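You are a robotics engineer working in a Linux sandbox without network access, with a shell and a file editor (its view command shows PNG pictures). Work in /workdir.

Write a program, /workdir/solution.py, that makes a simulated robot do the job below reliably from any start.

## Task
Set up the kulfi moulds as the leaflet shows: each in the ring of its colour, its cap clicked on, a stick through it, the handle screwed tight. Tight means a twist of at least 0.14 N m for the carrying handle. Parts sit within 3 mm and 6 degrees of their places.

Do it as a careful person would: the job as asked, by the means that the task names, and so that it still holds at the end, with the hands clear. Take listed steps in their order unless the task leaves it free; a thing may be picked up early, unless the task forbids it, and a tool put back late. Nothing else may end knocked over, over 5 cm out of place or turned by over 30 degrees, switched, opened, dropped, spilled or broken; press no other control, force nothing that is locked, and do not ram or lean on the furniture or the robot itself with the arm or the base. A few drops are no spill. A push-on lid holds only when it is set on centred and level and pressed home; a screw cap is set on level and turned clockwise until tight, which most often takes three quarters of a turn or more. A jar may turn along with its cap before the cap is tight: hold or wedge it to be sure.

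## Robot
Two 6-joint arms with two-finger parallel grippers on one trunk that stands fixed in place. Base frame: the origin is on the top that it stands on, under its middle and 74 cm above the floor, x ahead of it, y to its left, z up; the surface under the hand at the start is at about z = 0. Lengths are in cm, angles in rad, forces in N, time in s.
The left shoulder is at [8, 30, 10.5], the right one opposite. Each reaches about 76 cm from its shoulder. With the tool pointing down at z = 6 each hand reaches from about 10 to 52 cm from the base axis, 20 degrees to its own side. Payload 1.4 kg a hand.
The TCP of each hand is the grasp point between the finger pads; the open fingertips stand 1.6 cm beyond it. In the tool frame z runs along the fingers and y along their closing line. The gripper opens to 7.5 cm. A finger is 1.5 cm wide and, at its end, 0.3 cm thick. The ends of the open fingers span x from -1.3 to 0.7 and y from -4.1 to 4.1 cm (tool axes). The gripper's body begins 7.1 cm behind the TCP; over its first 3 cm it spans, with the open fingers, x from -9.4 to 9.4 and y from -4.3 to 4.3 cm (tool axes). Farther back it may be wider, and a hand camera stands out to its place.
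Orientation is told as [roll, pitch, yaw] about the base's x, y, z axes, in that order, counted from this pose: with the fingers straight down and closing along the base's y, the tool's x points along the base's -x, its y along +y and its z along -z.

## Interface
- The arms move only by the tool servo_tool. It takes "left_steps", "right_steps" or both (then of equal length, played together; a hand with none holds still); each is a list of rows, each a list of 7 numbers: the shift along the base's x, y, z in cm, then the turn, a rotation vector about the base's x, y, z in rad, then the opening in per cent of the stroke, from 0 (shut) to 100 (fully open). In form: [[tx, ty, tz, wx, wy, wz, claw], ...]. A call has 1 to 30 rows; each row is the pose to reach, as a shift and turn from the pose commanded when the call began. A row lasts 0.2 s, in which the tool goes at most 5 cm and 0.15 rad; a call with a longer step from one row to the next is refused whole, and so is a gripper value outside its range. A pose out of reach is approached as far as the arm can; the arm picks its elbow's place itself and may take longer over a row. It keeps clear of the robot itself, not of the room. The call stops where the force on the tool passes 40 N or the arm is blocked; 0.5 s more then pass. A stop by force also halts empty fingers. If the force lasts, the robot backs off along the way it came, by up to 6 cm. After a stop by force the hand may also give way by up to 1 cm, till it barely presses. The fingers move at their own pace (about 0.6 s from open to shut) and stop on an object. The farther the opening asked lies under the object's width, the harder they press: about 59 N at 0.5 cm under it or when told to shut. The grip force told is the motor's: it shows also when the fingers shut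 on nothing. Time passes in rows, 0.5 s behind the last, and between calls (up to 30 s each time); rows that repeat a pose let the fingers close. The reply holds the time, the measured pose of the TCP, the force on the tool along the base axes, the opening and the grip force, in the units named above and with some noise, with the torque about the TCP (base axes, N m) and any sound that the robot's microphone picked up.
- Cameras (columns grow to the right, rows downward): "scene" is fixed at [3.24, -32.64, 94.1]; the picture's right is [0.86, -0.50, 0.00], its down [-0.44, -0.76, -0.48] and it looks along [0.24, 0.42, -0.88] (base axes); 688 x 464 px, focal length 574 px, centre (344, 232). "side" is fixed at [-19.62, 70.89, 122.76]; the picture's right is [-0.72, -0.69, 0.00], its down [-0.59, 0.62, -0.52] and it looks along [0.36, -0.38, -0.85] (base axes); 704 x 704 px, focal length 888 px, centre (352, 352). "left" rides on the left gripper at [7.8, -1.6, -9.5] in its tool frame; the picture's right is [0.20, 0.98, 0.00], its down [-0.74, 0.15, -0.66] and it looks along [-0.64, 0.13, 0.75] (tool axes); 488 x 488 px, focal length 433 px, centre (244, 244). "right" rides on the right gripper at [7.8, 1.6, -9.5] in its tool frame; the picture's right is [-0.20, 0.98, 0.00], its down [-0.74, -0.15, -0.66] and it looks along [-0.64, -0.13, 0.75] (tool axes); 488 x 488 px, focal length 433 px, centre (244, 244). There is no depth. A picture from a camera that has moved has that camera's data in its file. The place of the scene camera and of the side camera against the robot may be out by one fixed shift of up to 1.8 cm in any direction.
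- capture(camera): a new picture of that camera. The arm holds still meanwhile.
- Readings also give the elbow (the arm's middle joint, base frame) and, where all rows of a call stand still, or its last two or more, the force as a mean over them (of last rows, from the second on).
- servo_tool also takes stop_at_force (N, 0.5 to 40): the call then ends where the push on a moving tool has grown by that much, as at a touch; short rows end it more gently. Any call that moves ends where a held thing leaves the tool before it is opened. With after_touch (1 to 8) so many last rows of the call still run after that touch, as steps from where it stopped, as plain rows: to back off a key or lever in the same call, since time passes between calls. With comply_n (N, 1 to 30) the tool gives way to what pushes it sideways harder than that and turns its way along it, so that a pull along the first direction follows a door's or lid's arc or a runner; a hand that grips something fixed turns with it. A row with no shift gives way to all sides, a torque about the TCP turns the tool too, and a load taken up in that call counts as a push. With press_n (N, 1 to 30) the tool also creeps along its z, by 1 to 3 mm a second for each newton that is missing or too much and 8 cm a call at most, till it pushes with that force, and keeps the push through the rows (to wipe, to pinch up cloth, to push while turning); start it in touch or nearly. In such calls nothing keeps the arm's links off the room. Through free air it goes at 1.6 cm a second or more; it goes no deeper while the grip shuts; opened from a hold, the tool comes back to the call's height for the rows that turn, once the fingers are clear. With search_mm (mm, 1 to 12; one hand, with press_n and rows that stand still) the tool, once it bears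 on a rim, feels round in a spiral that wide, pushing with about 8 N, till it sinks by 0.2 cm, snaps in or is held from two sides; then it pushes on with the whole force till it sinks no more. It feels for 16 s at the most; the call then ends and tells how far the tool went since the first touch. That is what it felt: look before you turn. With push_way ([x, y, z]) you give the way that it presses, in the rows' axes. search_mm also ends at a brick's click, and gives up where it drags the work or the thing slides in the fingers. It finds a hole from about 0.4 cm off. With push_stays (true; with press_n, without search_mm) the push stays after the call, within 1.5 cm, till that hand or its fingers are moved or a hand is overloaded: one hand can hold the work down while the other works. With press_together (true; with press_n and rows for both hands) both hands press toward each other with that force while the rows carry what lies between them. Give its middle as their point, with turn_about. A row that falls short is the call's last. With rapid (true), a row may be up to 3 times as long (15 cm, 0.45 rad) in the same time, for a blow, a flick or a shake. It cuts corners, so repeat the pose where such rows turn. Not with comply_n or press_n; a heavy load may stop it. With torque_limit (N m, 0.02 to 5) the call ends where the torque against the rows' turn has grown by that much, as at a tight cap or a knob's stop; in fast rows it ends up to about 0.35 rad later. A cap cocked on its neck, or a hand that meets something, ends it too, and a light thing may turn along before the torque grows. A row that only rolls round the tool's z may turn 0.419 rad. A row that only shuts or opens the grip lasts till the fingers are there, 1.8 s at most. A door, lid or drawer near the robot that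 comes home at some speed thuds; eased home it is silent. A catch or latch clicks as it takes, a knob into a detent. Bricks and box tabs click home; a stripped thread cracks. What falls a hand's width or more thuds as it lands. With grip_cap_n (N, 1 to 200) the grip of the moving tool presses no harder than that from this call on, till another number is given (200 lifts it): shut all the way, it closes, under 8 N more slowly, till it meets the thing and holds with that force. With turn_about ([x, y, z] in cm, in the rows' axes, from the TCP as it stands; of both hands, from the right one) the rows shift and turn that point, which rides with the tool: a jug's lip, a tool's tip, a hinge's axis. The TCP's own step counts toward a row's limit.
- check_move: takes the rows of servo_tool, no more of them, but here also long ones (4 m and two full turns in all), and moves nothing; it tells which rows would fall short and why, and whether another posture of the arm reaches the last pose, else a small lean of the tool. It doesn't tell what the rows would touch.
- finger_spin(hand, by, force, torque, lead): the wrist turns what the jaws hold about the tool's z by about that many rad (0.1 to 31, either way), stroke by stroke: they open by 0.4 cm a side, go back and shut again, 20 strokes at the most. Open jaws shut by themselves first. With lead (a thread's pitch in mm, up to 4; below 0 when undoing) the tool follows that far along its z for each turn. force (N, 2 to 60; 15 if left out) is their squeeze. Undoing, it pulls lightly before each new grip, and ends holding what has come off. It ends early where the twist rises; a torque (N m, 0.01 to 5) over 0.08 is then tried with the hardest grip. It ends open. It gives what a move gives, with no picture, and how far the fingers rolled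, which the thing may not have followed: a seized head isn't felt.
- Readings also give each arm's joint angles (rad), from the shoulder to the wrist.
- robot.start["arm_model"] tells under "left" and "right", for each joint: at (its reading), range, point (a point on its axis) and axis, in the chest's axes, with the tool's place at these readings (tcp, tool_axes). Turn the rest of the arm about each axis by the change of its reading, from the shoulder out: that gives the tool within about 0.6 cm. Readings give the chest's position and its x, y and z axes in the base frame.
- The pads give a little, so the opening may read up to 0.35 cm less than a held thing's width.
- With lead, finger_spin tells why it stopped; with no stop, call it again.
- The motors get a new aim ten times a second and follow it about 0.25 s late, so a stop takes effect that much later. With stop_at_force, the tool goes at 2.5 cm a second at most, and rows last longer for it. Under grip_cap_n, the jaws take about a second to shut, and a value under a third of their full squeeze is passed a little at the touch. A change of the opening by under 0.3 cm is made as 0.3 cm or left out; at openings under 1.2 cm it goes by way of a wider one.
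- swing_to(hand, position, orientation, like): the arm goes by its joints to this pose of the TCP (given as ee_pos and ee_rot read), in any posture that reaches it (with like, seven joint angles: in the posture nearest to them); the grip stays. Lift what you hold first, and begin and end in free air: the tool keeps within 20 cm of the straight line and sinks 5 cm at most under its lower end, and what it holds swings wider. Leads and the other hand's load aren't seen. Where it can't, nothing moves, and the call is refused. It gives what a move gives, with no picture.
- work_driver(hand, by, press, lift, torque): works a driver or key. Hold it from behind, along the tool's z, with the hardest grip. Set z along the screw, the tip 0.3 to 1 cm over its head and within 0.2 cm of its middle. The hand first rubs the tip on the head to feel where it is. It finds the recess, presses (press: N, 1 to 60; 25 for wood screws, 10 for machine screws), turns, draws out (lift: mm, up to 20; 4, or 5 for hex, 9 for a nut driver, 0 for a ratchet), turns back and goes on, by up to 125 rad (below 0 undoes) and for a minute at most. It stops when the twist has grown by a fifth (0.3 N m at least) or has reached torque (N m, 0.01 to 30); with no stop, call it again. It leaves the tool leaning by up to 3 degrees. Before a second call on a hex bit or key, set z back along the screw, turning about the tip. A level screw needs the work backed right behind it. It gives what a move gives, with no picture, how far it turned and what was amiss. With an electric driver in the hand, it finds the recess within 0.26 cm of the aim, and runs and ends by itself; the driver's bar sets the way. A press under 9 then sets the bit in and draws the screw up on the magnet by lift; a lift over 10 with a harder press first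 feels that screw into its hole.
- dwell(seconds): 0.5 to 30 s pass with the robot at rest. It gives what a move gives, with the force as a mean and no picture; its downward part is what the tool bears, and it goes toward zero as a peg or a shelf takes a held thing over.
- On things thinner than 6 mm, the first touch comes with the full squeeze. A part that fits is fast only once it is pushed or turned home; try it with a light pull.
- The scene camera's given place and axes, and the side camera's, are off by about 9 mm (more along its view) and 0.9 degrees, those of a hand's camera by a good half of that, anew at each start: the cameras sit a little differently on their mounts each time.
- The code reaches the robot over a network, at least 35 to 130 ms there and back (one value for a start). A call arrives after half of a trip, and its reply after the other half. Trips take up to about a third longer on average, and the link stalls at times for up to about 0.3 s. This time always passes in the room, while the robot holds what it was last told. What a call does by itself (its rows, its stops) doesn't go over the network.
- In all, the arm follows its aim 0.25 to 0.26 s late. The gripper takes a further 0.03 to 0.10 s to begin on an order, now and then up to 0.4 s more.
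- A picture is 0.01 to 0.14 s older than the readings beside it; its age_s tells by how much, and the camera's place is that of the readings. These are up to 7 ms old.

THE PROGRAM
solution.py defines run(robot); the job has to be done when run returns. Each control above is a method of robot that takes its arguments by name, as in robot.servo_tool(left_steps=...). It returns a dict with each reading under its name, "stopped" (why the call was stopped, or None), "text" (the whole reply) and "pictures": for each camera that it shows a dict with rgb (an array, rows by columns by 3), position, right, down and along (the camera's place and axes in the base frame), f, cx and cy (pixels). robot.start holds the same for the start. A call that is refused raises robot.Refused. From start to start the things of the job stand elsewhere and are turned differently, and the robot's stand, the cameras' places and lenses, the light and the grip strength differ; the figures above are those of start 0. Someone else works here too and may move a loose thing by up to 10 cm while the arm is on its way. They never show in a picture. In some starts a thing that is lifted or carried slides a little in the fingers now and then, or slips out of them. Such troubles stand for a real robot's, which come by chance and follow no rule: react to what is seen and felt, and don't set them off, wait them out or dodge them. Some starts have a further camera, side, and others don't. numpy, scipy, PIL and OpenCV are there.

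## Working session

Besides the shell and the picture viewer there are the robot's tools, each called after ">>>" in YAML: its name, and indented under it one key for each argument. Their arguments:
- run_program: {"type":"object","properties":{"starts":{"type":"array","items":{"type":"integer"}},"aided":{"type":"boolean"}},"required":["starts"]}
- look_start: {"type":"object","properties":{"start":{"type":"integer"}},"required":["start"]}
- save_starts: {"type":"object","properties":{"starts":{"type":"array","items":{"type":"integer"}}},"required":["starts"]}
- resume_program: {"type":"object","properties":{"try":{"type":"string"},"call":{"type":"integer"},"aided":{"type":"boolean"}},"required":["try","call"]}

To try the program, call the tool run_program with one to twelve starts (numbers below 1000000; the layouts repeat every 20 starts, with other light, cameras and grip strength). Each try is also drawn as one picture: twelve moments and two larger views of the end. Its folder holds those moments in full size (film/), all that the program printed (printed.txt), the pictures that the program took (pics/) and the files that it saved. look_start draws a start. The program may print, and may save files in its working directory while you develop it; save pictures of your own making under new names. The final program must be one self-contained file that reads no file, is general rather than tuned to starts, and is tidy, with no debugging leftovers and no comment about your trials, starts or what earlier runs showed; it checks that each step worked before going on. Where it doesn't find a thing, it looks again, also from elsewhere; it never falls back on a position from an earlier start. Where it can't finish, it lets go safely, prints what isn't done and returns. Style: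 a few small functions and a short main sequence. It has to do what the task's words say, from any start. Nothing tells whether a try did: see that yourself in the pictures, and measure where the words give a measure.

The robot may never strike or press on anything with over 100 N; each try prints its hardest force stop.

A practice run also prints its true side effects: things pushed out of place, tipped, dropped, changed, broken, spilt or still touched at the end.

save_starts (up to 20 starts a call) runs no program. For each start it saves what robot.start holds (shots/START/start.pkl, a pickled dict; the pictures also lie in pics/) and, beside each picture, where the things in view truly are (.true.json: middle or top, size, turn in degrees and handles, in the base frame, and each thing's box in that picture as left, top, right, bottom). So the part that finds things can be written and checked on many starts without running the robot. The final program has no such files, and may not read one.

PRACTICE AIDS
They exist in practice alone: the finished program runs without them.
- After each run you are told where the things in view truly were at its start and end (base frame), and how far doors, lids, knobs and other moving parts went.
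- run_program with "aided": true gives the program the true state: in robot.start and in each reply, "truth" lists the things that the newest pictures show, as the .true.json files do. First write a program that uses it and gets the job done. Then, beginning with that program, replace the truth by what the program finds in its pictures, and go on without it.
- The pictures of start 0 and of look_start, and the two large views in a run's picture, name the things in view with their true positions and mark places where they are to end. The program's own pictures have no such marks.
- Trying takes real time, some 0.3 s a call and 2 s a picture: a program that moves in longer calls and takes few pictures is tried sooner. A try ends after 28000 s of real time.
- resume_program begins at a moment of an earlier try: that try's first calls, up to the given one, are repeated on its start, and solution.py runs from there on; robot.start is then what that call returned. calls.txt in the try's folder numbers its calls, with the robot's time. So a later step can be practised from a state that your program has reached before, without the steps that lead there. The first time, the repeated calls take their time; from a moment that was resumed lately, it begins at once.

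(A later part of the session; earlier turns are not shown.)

>>> run_program:
  starts: [100,101,102,103,104,105,106,107,108,109,111,112]

```text
start 100: the program ran to its end; ended at 2174 s after 1111 calls; force stops 0; side effects: none; picture: runs/035_start100/film.png
truly, at the start (base frame, cm): kulfi stand middle [33.0, 21.0, 3.3], turned -90.0 degrees; yellow kulfi mould middle [29.4, 38.2, 5.3], turned -112.0 degrees; bamboo stick middle [40.7, 1.5, 7.7], turned 90.0 degrees; green kulfi mould middle [13.4, 55.9, 1.7], turned -94.0 degrees; bamboo stick middle [40.7, -3.5, 7.7], turned 90.0 degrees; pink kulfi mould middle [42.9, 55.9, 5.3], turned -45.0 degrees; bamboo stick middle [40.7, -8.5, 7.7], turned 90.0 degrees; blue kulfi mould middle [21.4, 40.7, 5.3], turned 90.0 degrees; bamboo stick middle [44.7, 1.5, 7.7], turned 90.0 degrees; orange kulfi mould middle [37.6, 48.6, 5.3], turned 76.0 degrees; bamboo stick middle [44.7, -3.5, 7.7], turned 90.0 degrees; white kulfi mould middle [21.0, 47.2, 5.3], turned -135.0 degrees; bamboo stick middle [44.7, -8.5, 7.7], turned 90.0 degrees; yellow mould cap middle [7.6, -13.7, 1.0], turned 6.0 degrees; green mould cap middle [47.5, -15.4, 1.4], turned -58.0 degrees; pink mould cap middle [21.7, -3.5, 1.9], turned 90.0 degrees
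truly, at the end (base frame, cm): kulfi stand middle [33.1, 21.1, 3.3], turned -91.0 degrees; yellow kulfi mould middle [32.9, 14.0, 5.1], turned -113.0 degrees; bamboo stick middle [27.0, 24.6, 7.9], turned 88.0 degrees; green kulfi mould middle [39.1, 17.4, 5.1], turned 102.0 degrees; bamboo stick middle [33.2, 28.0, 7.9], turned 93.0 degrees; pink kulfi mould middle [39.2, 24.4, 5.1], turned -44.0 degrees; bamboo stick middle [39.2, 24.3, 7.9], turned 92.0 degrees; blue kulfi mould middle [33.3, 28.0, 5.1], turned 19.0 degrees; bamboo stick middle [27.0, 17.7, 7.9], turned 148.0 degrees; orange kulfi mould middle [27.0, 24.7, 5.1], turned 76.0 degrees; bamboo stick middle [32.9, 14.0, 7.9], turned 85.0 degrees; white kulfi mould middle [26.9, 17.7, 5.1], turned 120.0 degrees; bamboo stick middle [39.0, 17.3, 7.9], turned 74.0 degrees; yellow mould cap middle [32.9, 14.0, 9.7], turned 95.0 degrees; green mould cap middle [39.1, 17.4, 9.7], turned -54.0 degrees; pink mould cap middle [39.2, 24.4, 9.7], turned 88.0 degrees
  267 s: the pink mould is in its place
  308 s: the yellow mould is in its place
  348 s: the orange mould is in its place
  390 s: the blue mould is in its place
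  432 s: the white mould is in its place
  495 s: the green mould is in its place
  583 s: the yellow cap is in its place
  627 s: the pink cap is in its place
  663 s: the orange cap is in its place
  758 s: the white cap is in its place
  787 s: mishap: the left arm was stopped: out of reach
  839 s: mishap: something is in the way of taking the green cap
  861 s: mishap: the green cap isn't where it was
  973 s: mishap: the left arm was stopped: out of reach
 1068 s: the blue cap is in its place
 1102 s: mishap: something is in the way of taking the green cap
 1212 s: the green cap is in its place
 1313 s: the orange stick is in its place
 1391 s: the white stick is in its place
 1460 s: the blue stick is in its place
 1518 s: the yellow stick is in its place
 1585 s: the pink stick is in its place
 1651 s: the green stick is in its place
 1820 s: the handle is in its place
 2109 s: the handle holds a twist of 0.27 N m
The kulfi set is put together.

start 101: the simulator could not run this start; take another

start 102: the program ran to its end; ended at 2441 s after 1259 calls; force stops 0; side effects: none; picture: runs/035_start102/film.png
truly, at the start (base frame, cm): kulfi stand middle [33.0, 11.0, 3.3], turned -90.0 degrees; yellow kulfi mould middle [28.8, 30.5, 5.3], turned 90.0 degrees; bamboo stick middle [42.1, -8.7, 7.7], turned 92.0 degrees; green kulfi mould middle [32.7, 50.9, 1.7], turned 0.0 degrees; bamboo stick middle [42.3, -13.7, 7.7], turned 92.0 degrees; pink kulfi mould middle [44.3, 44.3, 5.3], turned 40.0 degrees; bamboo stick middle [42.4, -18.7, 7.7], turned 92.0 degrees; blue kulfi mould middle [21.3, 27.0, 5.3], turned -16.0 degrees; bamboo stick middle [46.1, -8.6, 7.7], turned 92.0 degrees; orange kulfi mould middle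 [37.5, 37.4, 5.3], turned 4.0 degrees; bamboo stick middle [46.3, -13.6, 7.7], turned 92.0 degrees; white kulfi mould middle [20.6, 34.9, 5.3], turned 158.0 degrees; bamboo stick middle [46.4, -18.6, 7.7], turned 92.0 degrees; yellow mould cap middle [11.6, -15.9, 1.0], turned 173.0 degrees; green mould cap middle [39.3, -25.5, 1.7], turned 97.0 degrees; pink mould cap middle [23.3, -17.0, 1.9], turned 161.0 degrees
truly, at the end (base frame, cm): kulfi stand middle [33.0, 11.0, 3.3], turned -90.0 degrees; yellow kulfi mould middle [33.0, 4.0, 5.1], turned 87.0 degrees; bamboo stick middle [26.8, 14.4, 7.9], turned 95.0 degrees; green kulfi mould middle [39.1, 7.6, 5.1], turned -139.0 degrees; bamboo stick middle [33.1, 18.1, 7.8], turned 97.0 degrees; pink kulfi mould middle [39.1, 14.6, 5.1], turned 36.0 degrees; bamboo stick middle [39.1, 7.6, 7.9], turned 99.0 degrees; blue kulfi mould middle [33.1, 17.9, 5.1], turned -17.0 degrees; bamboo stick middle [39.7, 22.7, 3.7], turned -130.0 degrees; orange kulfi mould middle [26.9, 14.5, 5.1], turned 3.0 degrees; bamboo stick middle [33.0, 3.9, 7.9], turned 92.0 degrees; white kulfi mould middle [26.9, 7.5, 5.1], turned 48.0 degrees; bamboo stick middle [26.9, 7.5, 7.9], turned 86.0 degrees; yellow mould cap middle [33.0, 4.0, 9.7], turned -89.0 degrees; green mould cap middle [39.1, 7.6, 9.7], turned 54.0 degrees; pink mould cap middle [39.1, 14.6, 9.7], turned 155.0 degrees
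  237 s: the pink mould is in its place
  274 s: the orange mould is in its place
  321 s: the yellow mould is in its place
  370 s: the white mould is in its place
  407 s: the blue mould is in its place
  522 s: the green mould is in its place
  622 s: the yellow cap is in its place
  659 s: the orange cap is in its place
  697 s: the pink cap is in its place
  806 s: the green cap is in its place
  879 s: the white cap is in its place
  963 s: the blue cap is in its place
 1026 s: the pink cap is set upright
 1120 s: the orange stick is in its place
 1186 s: the blue stick is in its place
 1253 s: the green stick is in its place
 1313 s: the white stick is in its place
 1385 s: the yellow stick is in its place
 1417 s: the left hand hasn't got the pink stick
 1417 s: mishap: the left hand hasn't got the pink stick
 1526 s: mishap: the pink stick can't be taken as planned
 1539 s: mishap: the pink stick isn't where it was
 1659 s: mishap: the pink stick can't be taken as planned
 1674 s: mishap: the pink stick isn't where it was
 1774 s: mishap: the pink stick isn't where it was
 2064 s: mishap: the pink stick doesn't lie about
 2159 s: mishap: the pink stick can't be taken as planned
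 2171 s: mishap: the pink stick isn't where it was
 2433 s: mishap: the pink stick doesn't lie about
 2441 s: stopped: not every stick could be put in its place
Not done: pink stick, handle

start 103: the program ran to its end; ended at 1949 s after 1060 calls; force stops 0; side effects: none; picture: runs/035_start103/film.png
truly, at the start (base frame, cm): kulfi stand middle [28.0, 16.0, 3.3], turned -90.0 degrees; yellow kulfi mould middle [39.6, 37.0, 5.3], turned 13.0 degrees; bamboo stick middle [35.5, -4.0, 7.7], turned 86.0 degrees; green kulfi mould middle [20.8, 57.6, 1.8], turned 8.0 degrees; bamboo stick middle [35.1, -9.0, 7.7], turned 86.0 degrees; pink kulfi mould middle [21.8, 32.0, 5.3], turned -168.0 degrees; bamboo stick middle [34.8, -14.0, 7.7], turned 86.0 degrees; blue kulfi mould middle [19.3, 39.4, 5.3], turned 37.0 degrees; bamboo stick middle [39.5, -4.3, 7.7], turned 86.0 degrees; orange kulfi mould middle [35.5, 51.3, 5.3], turned 16.0 degrees; bamboo stick middle [39.1, -9.3, 7.7], turned 86.0 degrees; white kulfi mould middle [12.8, 49.7, 5.3], turned -5.0 degrees; bamboo stick middle [38.8, -14.3, 7.7], turned 86.0 degrees; yellow mould cap middle [13.4, -19.1, 1.6], turned 14.0 degrees; green mould cap middle [27.4, -18.2, 1.9], turned 15.0 degrees; pink mould cap middle [18.1, -8.2, 1.9], turned 90.0 degrees
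truly, at the end (base frame, cm): kulfi stand middle [27.4, 15.6, 3.3], turned -88.0 degrees; yellow kulfi mould middle [27.7, 8.6, 5.1], turned 15.0 degrees; bamboo stick middle [21.2, 18.8, 7.9], turned 86.0 degrees; green kulfi mould middle [33.6, 12.4, 5.1], turned -111.0 degrees; bamboo stick middle [21.5, 11.8, 7.9], turned 91.0 degrees; pink kulfi mould middle [33.3, 19.3, 5.1], turned 142.0 degrees; bamboo stick middle [27.6, 8.6, 7.9], turned 87.0 degrees; blue kulfi mould middle [27.1, 22.6, 5.1], turned -41.0 degrees; bamboo stick middle [27.2, 22.6, 7.9], turned 136.0 degrees; orange kulfi mould middle [21.2, 18.8, 5.1], turned 20.0 degrees; bamboo stick middle [33.3, 19.3, 7.9], turned 154.0 degrees; white kulfi mould middle [21.5, 11.9, 5.1], turned -134.0 degrees; bamboo stick middle [33.7, 12.4, 7.8], turned 92.0 degrees; yellow mould cap middle [27.7, 8.6, 9.7], turned -48.0 degrees; green mould cap middle [33.6, 12.4, 9.7], turned 177.0 degrees; pink mould cap middle [33.3, 19.3, 9.7], turned 92.0 degrees
  247 s: the yellow mould is in its place
  294 s: the white mould is in its place
  340 s: the blue mould is in its place
  380 s: the pink mould is in its place
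  422 s: the orange mould is in its place
  509 s: the green mould is in its place
  626 s: the pink cap is in its place
  665 s: the blue cap is in its place
  702 s: the orange cap is in its place
  744 s: the white cap is in its place
  820 s: the yellow cap doesn't go in
  858 s: the yellow cap is in its place
  964 s: the green cap is in its place
 1084 s: the orange stick is in its place
 1152 s: the blue stick is in its place
 1234 s: the white stick is in its place
 1261 s: the white cap is set upright
 1319 s: the pink stick is in its place
 1392 s: the yellow stick is in its place
 1455 s: the green stick is in its place
 1620 s: the handle is in its place
 1888 s: the handle holds a twist of 0.26 N m
The kulfi set is put together.

start 104: the program ran to its end; ended at 2130 s after 1080 calls; force stops 0; side effects: none; picture: runs/035_start104/film.png
truly, at the start (base frame, cm): kulfi stand middle [38.5, 20.0, 3.3], turned -88.0 degrees; yellow kulfi mould middle [29.9, 37.3, 5.3], turned 39.0 degrees; bamboo stick middle [40.7, 1.5, 7.7], turned 90.0 degrees; green kulfi mould middle [36.2, 62.2, 1.8], turned -21.0 degrees; bamboo stick middle [40.7, -3.5, 7.7], turned 90.0 degrees; pink kulfi mould middle [34.6, 48.2, 5.3], turned -50.0 degrees; bamboo stick middle [40.7, -8.5, 7.7], turned 90.0 degrees; blue kulfi mould middle [20.9, 37.3, 5.3], turned 158.0 degrees; bamboo stick middle [44.7, 1.5, 7.7], turned 90.0 degrees; orange kulfi mould middle [43.5, 51.5, 5.3], turned 72.0 degrees; bamboo stick middle [44.7, -3.5, 7.7], turned 90.0 degrees; white kulfi mould middle [20.1, 52.7, 5.3], turned -123.0 degrees; bamboo stick middle [44.7, -8.5, 7.7], turned 90.0 degrees; yellow mould cap middle [21.4, -13.0, 1.9], turned 78.0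 degrees; green mould cap middle [30.7, -11.1, 1.9], turned 90.0 degrees; pink mould cap middle [20.3, -4.0, 1.9], turned 173.0 degrees
truly, at the end (base frame, cm): kulfi stand middle [38.7, 20.2, 3.3], turned -90.0 degrees; yellow kulfi mould middle [38.7, 13.2, 5.1], turned 36.0 degrees; bamboo stick middle [32.6, 23.6, 7.9], turned 89.0 degrees; green kulfi mould middle [44.8, 16.7, 5.1], turned -23.0 degrees; bamboo stick middle [38.6, 27.1, 7.9], turned 90.0 degrees; pink kulfi mould middle [44.7, 23.6, 5.1], turned -49.0 degrees; bamboo stick middle [44.8, 16.7, 7.9], turned 84.0 degrees; blue kulfi mould middle [38.7, 27.1, 5.1], turned 96.0 degrees; bamboo stick middle [32.6, 16.6, 7.9], turned 89.0 degrees; orange kulfi mould middle [32.6, 23.6, 5.1], turned 72.0 degrees; bamboo stick middle [44.8, 23.7, 7.8], turned 145.0 degrees; white kulfi mould middle [32.5, 16.7, 5.1], turned 142.0 degrees; bamboo stick middle [38.6, 13.1, 7.9], turned 87.0 degrees; yellow mould cap middle [38.7, 13.2, 9.7], turned 127.0 degrees; green mould cap middle [44.8, 16.7, 9.7], turned 90.0 degrees; pink mould cap middle [44.7, 23.6, 9.7], turned 172.0 degrees
  303 s: the white mould is in its place
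  344 s: the pink mould is in its place
  382 s: the yellow mould is in its place
  417 s: the blue mould is in its place
  455 s: the orange mould is in its place
  535 s: the green mould is in its place
  665 s: the white cap is in its place
  713 s: the yellow cap is in its place
  755 s: the pink cap is in its place
  792 s: the orange cap is in its place
  843 s: the green cap is in its place
  938 s: the blue cap is in its place
 1045 s: the orange stick is in its place
 1113 s: the white stick is in its place
 1178 s: the blue stick is in its place
 1241 s: the pink stick is in its place
 1310 s: the green stick is in its place
 1373 s: the yellow stick is in its place
 1705 s: the handle doesn't go in
 1823 s: the handle is in its place
 2070 s: the handle holds a twist of 0.30 N m
The kulfi set is put together.

start 105: the program ran to its end; ended at 1875 s after 975 calls; force stops 0; side effects: none; picture: runs/035_start105/film.png
truly, at the start (base frame, cm): kulfi stand middle [33.0, 11.0, 3.3], turned -90.0 degrees; yellow kulfi mould middle [28.1, 34.0, 5.3], turned -108.0 degrees; bamboo stick middle [40.7, -8.5, 7.7], turned 90.0 degrees; green kulfi mould middle [23.3, 48.2, 4.4], turned 111.0 degrees; bamboo stick middle [40.7, -13.5, 7.7], turned 90.0 degrees; pink kulfi mould middle [36.4, 33.1, 5.3], turned -108.0 degrees; bamboo stick middle [40.7, -18.5, 7.7], turned 90.0 degrees; blue kulfi mould middle [17.1, 23.2, 4.4], turned -12.0 degrees; bamboo stick middle [44.7, -8.5, 7.7], turned 90.0 degrees; orange kulfi mould middle [51.1, 37.3, 1.7], turned -99.0 degrees; bamboo stick middle [44.7, -13.5, 7.7], turned 90.0 degrees; white kulfi mould middle [33.0, 50.9, 1.7], turned 0.0 degrees; bamboo stick middle [44.7, -18.5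, 7.7], turned 90.0 degrees; yellow mould cap middle [23.1, -13.3, 1.9], turned 0.0 degrees; green mould cap middle [31.4, -24.9, 1.8], turned -14.0 degrees; pink mould cap middle [11.2, -14.0, 1.0], turned 10.0 degrees
truly, at the end (base frame, cm): kulfi stand middle [33.1, 11.1, 3.3], turned -91.0 degrees; yellow kulfi mould middle [33.0, 4.0, 5.1], turned -110.0 degrees; bamboo stick middle [27.2, 14.7, 7.9], turned 88.0 degrees; green kulfi mould middle [39.1, 7.5, 5.1], turned 10.0 degrees; bamboo stick middle [33.3, 18.1, 7.9], turned 91.0 degrees; pink kulfi mould middle [39.2, 14.4, 5.1], turned -111.0 degrees; bamboo stick middle [33.1, 4.0, 7.9], turned 84.0 degrees; blue kulfi mould middle [33.2, 18.1, 5.1], turned -12.0 degrees; bamboo stick middle [39.2, 14.4, 7.9], turned 88.0 degrees; orange kulfi mould middle [27.1, 14.7, 5.1], turned 179.0 degrees; bamboo stick middle [39.1, 7.4, 7.9], turned 90.0 degrees; white kulfi mould middle [27.0, 7.7, 5.1], turned -128.0 degrees; bamboo stick middle [27.0, 7.7, 7.9], turned 90.0 degrees; yellow mould cap middle [33.0, 4.0, 9.7], turned 0.0 degrees; green mould cap middle [39.1, 7.5, 9.7], turned -106.0 degrees; pink mould cap middle [39.2, 14.4, 9.7], turned 56.0 degrees
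  286 s: the pink mould is in its place
  331 s: the yellow mould is in its place
  370 s: the blue mould is in its place
  427 s: the green mould is in its place
  492 s: the white mould is in its place
  577 s: the orange mould is in its place
  637 s: the white mould is set upright
  747 s: the white cap is in its place
  788 s: the pink cap is in its place
  832 s: the yellow cap is in its place
  870 s: the orange cap is in its place
  964 s: the blue cap is in its place
 1060 s: the green cap is in its place
 1156 s: the orange stick is in its place
 1223 s: the blue stick is in its place
 1295 s: the yellow stick is in its place
 1352 s: the white stick is in its place
 1412 s: the green stick is in its place
 1472 s: the pink stick is in its place
 1616 s: the handle is in its place
 1842 s: the handle holds a twist of -0.05 N m
The kulfi set is put together.

start 106: the program ran to its end; ended at 1906 s after 991 calls; force stops 0; side effects: none; picture: runs/035_start106/film.png
truly, at the start (base frame, cm): kulfi stand middle [33.0, 11.0, 3.3], turned -90.0 degrees; yellow kulfi mould middle [39.8, 51.0, 1.7], turned 178.0 degrees; bamboo stick middle [40.7, -8.5, 7.7], turned 90.0 degrees; green kulfi mould middle [22.2, 37.6, 5.3], turned 174.0 degrees; bamboo stick middle [40.7, -13.5, 7.7], turned 90.0 degrees; pink kulfi mould middle [33.8, 33.4, 5.3], turned -127.0 degrees; bamboo stick middle [40.7, -18.5, 7.7], turned 90.0 degrees; blue kulfi mould middle [26.5, 28.4, 5.3], turned 157.0 degrees; bamboo stick middle [44.7, -8.5, 7.7], turned 90.0 degrees; orange kulfi mould middle [51.1, 38.6, 1.8], turned 114.0 degrees; bamboo stick middle [44.7, -13.5, 7.7], turned 90.0 degrees; white kulfi mould middle [25.9, 52.2, 1.8], turned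 21.0 degrees; bamboo stick middle [44.7, -18.5, 7.7], turned 90.0 degrees; yellow mould cap middle [16.8, -24.0, 1.5], turned 137.0 degrees; green mould cap middle [47.3, -24.7, 1.4], turned -132.0 degrees; pink mould cap middle [9.6, -13.6, 1.0], turned -163.0 degrees
truly, at the end (base frame, cm): kulfi stand middle [33.1, 11.1, 3.3], turned -91.0 degrees; yellow kulfi mould middle [33.0, 4.0, 5.1], turned 42.0 degrees; bamboo stick middle [27.0, 14.8, 7.9], turned 88.0 degrees; green kulfi mould middle [39.2, 7.5, 5.1], turned 64.0 degrees; bamboo stick middle [33.3, 17.9, 7.8], turned 90.0 degrees; pink kulfi mould middle [39.2, 14.4, 5.1], turned -126.0 degrees; bamboo stick middle [27.0, 7.7, 7.9], turned 99.0 degrees; blue kulfi mould middle [33.2, 18.0, 5.1], turned 155.0 degrees; bamboo stick middle [39.2, 14.4, 7.9], turned 90.0 degrees; orange kulfi mould middle [27.1, 14.7, 5.1], turned 126.0 degrees; bamboo stick middle [39.3, 7.5, 7.9], turned 95.0 degrees; white kulfi mould middle [27.0, 7.7, 5.1], turned -62.0 degrees; bamboo stick middle [33.0, 4.0, 7.9], turned 92.0 degrees; yellow mould cap middle [33.0, 4.0, 9.7], turned -42.0 degrees; green mould cap middle [39.2, 7.5, 9.7], turned 49.0 degrees; pink mould cap middle [39.2, 14.4, 9.7], turned -105.0 degrees
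  283 s: the pink mould is in its place
  317 s: the blue mould is in its place
  352 s: the green mould is in its place
  431 s: the orange mould is in its place
  516 s: the white mould is in its place
  616 s: the yellow mould is in its place
  728 s: the blue cap is in its place
  767 s: the pink cap is in its place
  807 s: the white cap is in its place
  845 s: the orange cap is in its place
  904 s: the yellow cap is in its place
 1058 s: the green cap is in its place
 1160 s: the orange stick is in its place
 1224 s: the blue stick is in its place
 1286 s: the white stick is in its place
 1343 s: the yellow stick is in its place
 1400 s: the green stick is in its place
 1467 s: the pink stick is in its place
 1602 s: the handle is in its place
 1838 s: the handle holds a twist of 0.27 N m
The kulfi set is put together.

start 107: the program ran to its end; ended at 2016 s after 1010 calls; force stops 0; side effects: none; picture: runs/035_start107/film.png
truly, at the start (base frame, cm): kulfi stand middle [30.3, 15.7, 3.3], turned 8.0 degrees; yellow kulfi mould middle [15.9, 33.7, 5.3], turned -98.0 degrees; bamboo stick middle [35.7, -3.5, 7.7], turned 90.0 degrees; green kulfi mould middle [15.2, 56.8, 1.8], turned 15.0 degrees; bamboo stick middle [35.7, -8.5, 7.7], turned 90.0 degrees; pink kulfi mould middle [22.5, 35.3, 5.3], turned -63.0 degrees; bamboo stick middle [35.7, -13.5, 7.7], turned 90.0 degrees; blue kulfi mould middle [43.3, 44.2, 4.4], turned 137.0 degrees; bamboo stick middle [39.7, -3.5, 7.7], turned 90.0 degrees; orange kulfi mould middle [37.4, 55.8, 1.7], turned -171.0 degrees; bamboo stick middle [39.7, -8.5, 7.7], turned 90.0 degrees; white kulfi mould middle [23.7, 49.7, 5.3], turned -73.0 degrees; bamboo stick middle [39.7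, -13.5, 7.7], turned 90.0 degrees; yellow mould cap middle [13.7, -19.1, 1.6], turned 165.0 degrees; green mould cap middle [26.8, -20.0, 1.7], turned -72.0 degrees; pink mould cap middle [11.1, -7.9, 1.5], turned 84.0 degrees
truly, at the end (base frame, cm): kulfi stand middle [30.3, 15.7, 3.3], turned 8.0 degrees; yellow kulfi mould middle [37.2, 16.7, 5.1], turned -97.0 degrees; bamboo stick middle [26.0, 21.2, 7.9], turned 90.0 degrees; green kulfi mould middle [32.9, 22.1, 5.1], turned -60.0 degrees; bamboo stick middle [32.9, 22.2, 7.9], turned 89.0 degrees; pink kulfi mould middle [26.0, 21.1, 5.1], turned -63.0 degrees; bamboo stick middle [34.7, 10.2, 7.9], turned 131.0 degrees; blue kulfi mould middle [23.4, 14.7, 5.1], turned 135.0 degrees; bamboo stick middle [23.4, 14.6, 7.9], turned 148.0 degrees; orange kulfi mould middle [27.7, 9.1, 5.1], turned 97.0 degrees; bamboo stick middle [27.6, 9.2, 7.9], turned 90.0 degrees; white kulfi mould middle [34.6, 10.2, 5.1], turned -164.0 degrees; bamboo stick middle [37.2, 16.6, 7.8], turned 90.0 degrees; yellow mould cap middle [37.2, 16.7, 9.7], turned 171.0 degrees; green mould cap middle [32.9, 22.1, 9.7], turned 77.0 degrees; pink mould cap middle [26.0, 21.1, 9.7], turned 84.0 degrees
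  258 s: the blue mould is in its place
  298 s: the white mould is in its place
  338 s: the pink mould is in its place
  375 s: the yellow mould is in its place
  444 s: the green mould is in its place
  518 s: the orange mould is in its place
  651 s: the orange cap is in its place
  689 s: the pink cap is in its place
  736 s: the blue cap is in its place
  803 s: the white cap is in its place
  818 s: mishap: the green cap isn't where it was
  966 s: the green cap is in its place
 1078 s: the yellow cap is in its place
 1199 s: the pink stick is in its place
 1276 s: the blue stick is in its place
 1338 s: the green stick is in its place
 1409 s: the orange stick is in its place
 1472 s: the white stick is in its place
 1543 s: the yellow stick is in its place
 1745 s: the handle is in its place
 1954 s: the handle holds a twist of 0.25 N m
The kulfi set is put together.

start 108: the program ran to its end; ended at 1992 s after 1031 calls; force stops 0; side effects: none; picture: runs/035_start108/film.png
truly, at the start (base frame, cm): kulfi stand middle [33.0, 21.0, 3.3], turned -90.0 degrees; yellow kulfi mould middle [25.5, 37.2, 5.3], turned -31.0 degrees; bamboo stick middle [40.7, 1.5, 7.7], turned 90.0 degrees; green kulfi mould middle [20.0, 56.4, 5.3], turned 5.0 degrees; bamboo stick middle [40.7, -3.5, 7.7], turned 90.0 degrees; pink kulfi mould middle [36.9, 37.2, 5.3], turned 118.0 degrees; bamboo stick middle [40.7, -8.5, 7.7], turned 90.0 degrees; blue kulfi mould middle [42.5, 50.2, 5.3], turned -7.0 degrees; bamboo stick middle [44.7, 1.5, 7.7], turned 90.0 degrees; orange kulfi mould middle [16.3, 33.1, 4.4], turned 165.0 degrees; bamboo stick middle [44.7, -3.5, 7.7], turned 90.0 degrees; white kulfi mould middle [29.4, 53.8, 5.3],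 turned -81.0 degrees; bamboo stick middle [44.7, -8.5, 7.7], turned 90.0 degrees; yellow mould cap middle [3.9, -9.8, 1.0], turned 38.0 degrees; green mould cap middle [33.1, -13.5, 1.9], turned 130.0 degrees; pink mould cap middle [17.4, -2.7, 1.8], turned 100.0 degrees
truly, at the end (base frame, cm): kulfi stand middle [33.0, 21.0, 3.3], turned -90.0 degrees; yellow kulfi mould middle [32.9, 14.1, 5.1], turned -91.0 degrees; bamboo stick middle [26.9, 24.5, 7.9], turned 83.0 degrees; green kulfi mould middle [39.0, 17.5, 5.1], turned -13.0 degrees; bamboo stick middle [33.0, 27.9, 7.9], turned 90.0 degrees; pink kulfi mould middle [39.0, 24.5, 5.1], turned 116.0 degrees; bamboo stick middle [39.0, 24.5, 7.9], turned 94.0 degrees; blue kulfi mould middle [32.9, 28.0, 5.1], turned -37.0 degrees; bamboo stick middle [26.8, 17.5, 7.9], turned 87.0 degrees; orange kulfi mould middle [26.9, 24.5, 5.1], turned 165.0 degrees; bamboo stick middle [33.0, 14.1, 7.9], turned 83.0 degrees; white kulfi mould middle [26.9, 17.5, 5.1], turned -154.0 degrees; bamboo stick middle [38.9, 17.5, 7.9], turned 68.0 degrees; yellow mould cap middle [32.9, 14.1, 9.7], turned 38.0 degrees; green mould cap middle [39.0, 17.5, 9.7], turned -140.0 degrees; pink mould cap middle [39.0, 24.5, 9.7], turned -131.0 degrees
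  257 s: the pink mould is in its place
  303 s: the white mould is in its place
  342 s: the blue mould is in its place
  383 s: the yellow mould is in its place
  432 s: the green mould is in its place
  470 s: the orange mould is in its place
  590 s: the orange cap is in its place
  632 s: the white cap is in its place
  714 s: the green cap is in its place
  762 s: the pink cap is in its place
  810 s: the yellow cap is in its place
  838 s: mishap: the left arm was stopped: out of reach
  957 s: the blue cap is in its place
 1069 s: the orange stick is in its place
 1134 s: the white stick is in its place
 1205 s: the blue stick is in its place
 1264 s: the yellow stick is in its place
 1328 s: the pink stick is in its place
 1397 s: the green stick is in its place
 1481 s: the orange cap is set upright
 1693 s: the handle is in its place
 1942 s: the handle holds a twist of 0.11 N m
The kulfi set is put together.

start 109: the program ran to its end; ended at 1784 s after 952 calls; force stops 0; side effects: none; picture: runs/035_start109/film.png
truly, at the start (base frame, cm): kulfi stand middle [28.0, 21.0, 3.3], turned -90.0 degrees; yellow kulfi mould middle [23.9, 32.4, 4.8], turned -4.0 degrees; bamboo stick middle [34.9, 1.1, 7.7], turned 93.0 degrees; green kulfi mould middle [12.8, 51.0, 5.3], turned -35.0 degrees; bamboo stick middle [35.1, -3.9, 7.7], turned 93.0 degrees; pink kulfi mould middle [34.0, 34.8, 5.3], turned 87.0 degrees; bamboo stick middle [35.3, -8.9, 7.7], turned 93.0 degrees; blue kulfi mould middle [22.7, 41.2, 5.3], turned 40.0 degrees; bamboo stick middle [38.9, 1.3, 7.7], turned 93.0 degrees; orange kulfi mould middle [31.5, 45.5, 5.3], turned 91.0 degrees; bamboo stick middle [39.1, -3.7, 7.7], turned 93.0 degrees; white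 kulfi mould middle [21.3, 54.7, 5.3], turned 177.0 degrees; bamboo stick middle [39.3, -8.7, 7.7], turned 93.0 degrees; yellow mould cap middle [13.1, -12.7, 1.9], turned 105.0 degrees; green mould cap middle [26.2, -14.8, 1.9], turned -176.0 degrees; pink mould cap middle [10.1, -4.6, 1.4], turned 18.0 degrees
truly, at the end (base frame, cm): kulfi stand middle [27.9, 21.4, 3.3], turned -91.0 degrees; yellow kulfi mould middle [27.8, 14.5, 5.1], turned 48.0 degrees; bamboo stick middle [21.7, 25.0, 7.8], turned 94.0 degrees; green kulfi mould middle [33.9, 17.9, 5.1], turned -165.0 degrees; bamboo stick middle [28.0, 28.4, 7.9], turned 95.0 degrees; pink kulfi mould middle [33.9, 24.9, 5.1], turned 88.0 degrees; bamboo stick middle [34.0, 24.8, 7.8], turned 94.0 degrees; blue kulfi mould middle [27.9, 28.4, 5.1], turned -20.0 degrees; bamboo stick middle [21.8, 18.0, 7.9], turned 94.0 degrees; orange kulfi mould middle [21.8, 25.0, 5.1], turned 90.0 degrees; bamboo stick middle [27.8, 14.5, 7.9], turned 92.0 degrees; white kulfi mould middle [21.8, 18.0, 5.1], turned 88.0 degrees; bamboo stick middle [33.9, 17.9, 7.9], turned 95.0 degrees; yellow mould cap middle [27.8, 14.5, 9.7], turned 162.0 degrees; green mould cap middle [33.9, 17.9, 9.7], turned -76.0 degrees; pink mould cap middle [33.9, 24.9, 9.7], turned -41.0 degrees
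  326 s: the pink mould is in its place
  369 s: the white mould is in its place
  411 s: the blue mould is in its place
  458 s: the green mould is in its place
  499 s: the orange mould is in its place
  548 s: the yellow mould is in its place
  632 s: the yellow cap is in its place
  674 s: the green cap is in its place
  713 s: the orange cap is in its place
  756 s: the blue cap is in its place
  800 s: the pink cap is in its place
  886 s: the white cap is in its place
  984 s: the orange stick is in its place
 1051 s: the white stick is in its place
 1124 s: the blue stick is in its place
 1190 s: the yellow stick is in its place
 1255 s: the pink stick is in its place
 1315 s: the green stick is in its place
 1441 s: the handle is in its place
 1733 s: the handle holds a twist of 0.26 N m
The kulfi set is put together.

start 111: the program ran to its end; ended at 1720 s after 944 calls; force stops 0; side effects: none; picture: runs/035_start111/film.png
truly, at the start (base frame, cm): kulfi stand middle [28.0, 21.0, 3.3], turned -90.0 degrees; yellow kulfi mould middle [24.6, 35.8, 5.3], turned 134.0 degrees; bamboo stick middle [35.7, 1.5, 7.7], turned 90.0 degrees; green kulfi mould middle [16.7, 55.6, 5.3], turned -135.0 degrees; bamboo stick middle [35.7, -3.5, 7.7], turned 90.0 degrees; pink kulfi mould middle [35.1, 37.9, 5.3], turned -15.0 degrees; bamboo stick middle [35.7, -8.5, 7.7], turned 90.0 degrees; blue kulfi mould middle [15.0, 37.0, 5.3], turned -166.0 degrees; bamboo stick middle [39.7, 1.5, 7.7], turned 90.0 degrees; orange kulfi mould middle [29.9, 45.2, 5.3], turned -42.0 degrees; bamboo stick middle [39.7, -3.5, 7.7], turned 90.0 degrees; white kulfi mould middle [24.8, 55.4, 5.3], turned 2.0 degrees; bamboo stick middle [39.7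, -8.5, 7.7], turned 90.0 degrees; yellow mould cap middle [7.1, -9.8, 1.0], turned -83.0 degrees; green mould cap middle [27.7, -15.3, 1.6], turned -25.0 degrees; pink mould cap middle [14.1, 5.7, 1.8], turned -165.0 degrees
truly, at the end (base frame, cm): kulfi stand middle [27.8, 21.2, 3.3], turned -89.0 degrees; yellow kulfi mould middle [28.0, 14.2, 5.1], turned 53.0 degrees; bamboo stick middle [21.5, 24.5, 7.8], turned 134.0 degrees; green kulfi mould middle [34.0, 17.9, 5.1], turned 153.0 degrees; bamboo stick middle [27.6, 28.2, 7.9], turned 97.0 degrees; pink kulfi mould middle [33.8, 24.8, 5.1], turned -13.0 degrees; bamboo stick middle [33.8, 24.8, 7.9], turned 95.0 degrees; blue kulfi mould middle [27.7, 28.1, 5.1], turned 113.0 degrees; bamboo stick middle [21.8, 17.6, 7.9], turned 139.0 degrees; orange kulfi mould middle [21.6, 24.5, 5.1], turned -140.0 degrees; bamboo stick middle [27.9, 14.2, 7.8], turned 95.0 degrees; white kulfi mould middle [21.8, 17.6, 5.1], turned -58.0 degrees; bamboo stick middle [34.0, 17.9, 7.9], turned 90.0 degrees; yellow mould cap middle [28.0, 14.2, 9.7], turned 18.0 degrees; green mould cap middle [34.0, 17.9, 9.7], turned 77.0 degrees; pink mould cap middle [33.8, 24.8, 9.7], turned -161.0 degrees
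  230 s: the pink mould is in its place
  274 s: the yellow mould is in its place
  321 s: the white mould is in its place
  365 s: the orange mould is in its place
  412 s: the blue mould is in its place
  456 s: the green mould is in its place
  551 s: the yellow cap is in its place
  589 s: the pink cap is in its place
  635 s: the orange cap is in its place
  679 s: the white cap is in its place
  720 s: the blue cap is in its place
  848 s: the green cap is in its place
  962 s: the orange stick is in its place
 1046 s: the white stick is in its place
 1111 s: the blue stick is in its place
 1175 s: the yellow stick is in its place
 1237 s: the pink stick is in its place
 1296 s: the green stick is in its place
 1399 s: the handle is in its place
 1665 s: the handle holds a twist of 0.25 N m
The kulfi set is put together.

start 112: the program ran to its end; ended at 2283 s after 1130 calls; force stops 0; side effects: none; picture: runs/035_start112/film.png
truly, at the start (base frame, cm): kulfi stand middle [31.3, 15.3, 3.3], turned 90.0 degrees; yellow kulfi mould middle [16.6, 28.5, 4.4], turned 105.0 degrees; bamboo stick middle [40.7, -5.5, 7.7], turned 88.0 degrees; green kulfi mould middle [25.8, 48.9, 5.3], turned -114.0 degrees; bamboo stick middle [40.5, -10.5, 7.7], turned 88.0 degrees; pink kulfi mould middle [44.1, 49.1, 5.3], turned 56.0 degrees; bamboo stick middle [40.3, -15.5, 7.7], turned 88.0 degrees; blue kulfi mould middle [23.6, 31.9, 5.3], turned 111.0 degrees; bamboo stick middle [44.7, -5.7, 7.7], turned 88.0 degrees; orange kulfi mould middle [34.1, 41.7, 5.3], turned 70.0 degrees; bamboo stick middle [44.5, -10.7, 7.7], turned 88.0 degrees; white kulfi mould middle [27.5, 40.7, 5.3], turned 77.0 degrees; bamboo stick middle [44.3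, -15.7, 7.7], turned 88.0 degrees; yellow mould cap middle [22.8, -20.4, 1.9], turned 161.0 degrees; green mould cap middle [37.6, -20.5, 1.9], turned -30.0 degrees; pink mould cap middle [10.1, -14.2, 1.0], turned 94.0 degrees
truly, at the end (base frame, cm): kulfi stand middle [31.3, 15.3, 3.3], turned 90.0 degrees; yellow kulfi mould middle [31.3, 22.3, 5.1], turned 75.0 degrees; bamboo stick middle [25.2, 18.8, 7.9], turned 90.0 degrees; green kulfi mould middle [25.2, 18.8, 5.1], turned 135.0 degrees; bamboo stick middle [25.2, 11.7, 7.9], turned 91.0 degrees; pink kulfi mould middle [25.2, 11.8, 5.1], turned -14.0 degrees; bamboo stick middle [31.5, 8.3, 7.8], turned 107.0 degrees; blue kulfi mould middle [31.4, 8.3, 5.1], turned 81.0 degrees; bamboo stick middle [31.3, 22.2, 7.9], turned 72.0 degrees; orange kulfi mould middle [37.4, 11.9, 5.1], turned 70.0 degrees; bamboo stick middle [37.2, 18.9, 7.8], turned 55.0 degrees; white kulfi mould middle [37.3, 18.8, 5.1], turned -4.0 degrees; bamboo stick middle [37.5, 12.0, 7.8], turned 91.0 degrees; yellow mould cap middle [31.3, 22.3, 9.7], turned -136.0 degrees; green mould cap middle [25.2, 18.8, 9.7], turned 0.0 degrees; pink mould cap middle [25.2, 11.8, 9.7], turned 135.0 degrees
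  287 s: the pink mould is in its place
  332 s: the orange mould is in its place
  379 s: the green mould is in its place
  420 s: the white mould is in its place
  462 s: the blue mould is in its place
  499 s: the yellow mould is in its place
  632 s: the pink cap is in its place
  671 s: the white cap is in its place
  707 s: the blue cap is in its place
  751 s: the orange cap is in its place
  797 s: the yellow cap is in its place
  888 s: the green cap is in its place
 1002 s: the green stick is in its place
 1045 s: mishap: the stick is caught
 1125 s: the pink stick is in its place
 1185 s: the blue stick is in its place
 1261 s: the orange stick is in its place
 1357 s: the yellow stick can't be put there as it is held
 1400 s: the white stick can't be put there as it is held
 1441 s: the white stick can't be put there as it is held
 1470 s: the yellow stick can't be put there as it is held
 1470 s: mishap: the yellow stick can't be put there as it is held
 1583 s: the yellow stick is in its place
 1600 s: mishap: the white stick can't be taken as planned
 1747 s: the white stick is in its place
 1946 s: the handle is in its place
 2223 s: the handle holds a twist of 0.32 N m
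The kulfi set is put together.
```

```bash
cd /workdir; ls runs/035_start105 runs/035_start105/film; tail -30 runs/035_start105/calls.txt | cut -c1-260; echo; tail -30 runs/035_start108/calls.txt | cut -c1-260
```

```text
runs/035_start105:
calls.txt
film
film.png
pics
printed.txt
solution.py

runs/035_start105/film:
00_0s.png
01_51s.png
02_93s.png
03_168s.png
04_294s.png
05_449s.png
06_625s.png
07_857s.png
08_1055s.png
09_1306s.png
10_1530s.png
11_1875s.png
946 1795.7 s servo_tool
947 1796.5 s servo_tool
948 1797.3 s servo_tool
949 1803.5 s servo_tool
950 1804.5 s servo_tool
951 1806.0 s servo_tool
952 1812.6 s servo_tool
953 1813.4 s servo_tool
954 1814.4 s servo_tool
955 1820.4 s servo_tool
956 1821.4 s servo_tool
957 1822.4 s servo_tool
958 1829.4 s servo_tool
959 1830.2 s servo_tool
960 1831.2 s servo_tool
961 1837.2 s servo_tool
962 1838.8 s servo_tool
963 1840.0 s servo_tool
964 1841.6 s servo_tool
965 1842.4 s servo_tool
966 1843.4 s servo_tool
967 1845.2 s servo_tool
968 1851.1 s servo_tool
969 1857.6 s servo_tool
970 1857.7 s capture
971 1860.5 s servo_tool
972 1860.6 s capture
973 1864.1 s servo_tool
974 1864.2 s capture
975 1875.1 s servo_tool

1002 1925.2 s servo_tool
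1003 1926.2 s servo_tool
1004 1927.5 s servo_tool
1005 1930.5 s servo_tool
1006 1931.3 s servo_tool
1007 1932.3 s servo_tool
1008 1934.2 s servo_tool
1009 1935.4 s servo_tool
1010 1936.6 s servo_tool
1011 1937.7 s servo_tool
1012 1938.9 s servo_tool
1013 1940.0 s servo_tool
1014 1941.5 s servo_tool
1015 1942.4 s servo_tool
1016 1943.4 s servo_tool
1017 1945.4 s servo_tool
1018 1950.6 s servo_tool
1019 1950.7 s capture
1020 1953.4 s servo_tool
1021 1953.5 s capture
1022 1958.7 s servo_tool
1023 1965.3 s servo_tool
1024 1969.2 s servo_tool
1025 1969.3 s capture
1026 1971.8 s servo_tool
1027 1971.9 s capture
1028 1975.2 s servo_tool
1029 1975.3 s capture
1030 1988.5 s servo_tool
1031 1992.2 s servo_tool
```

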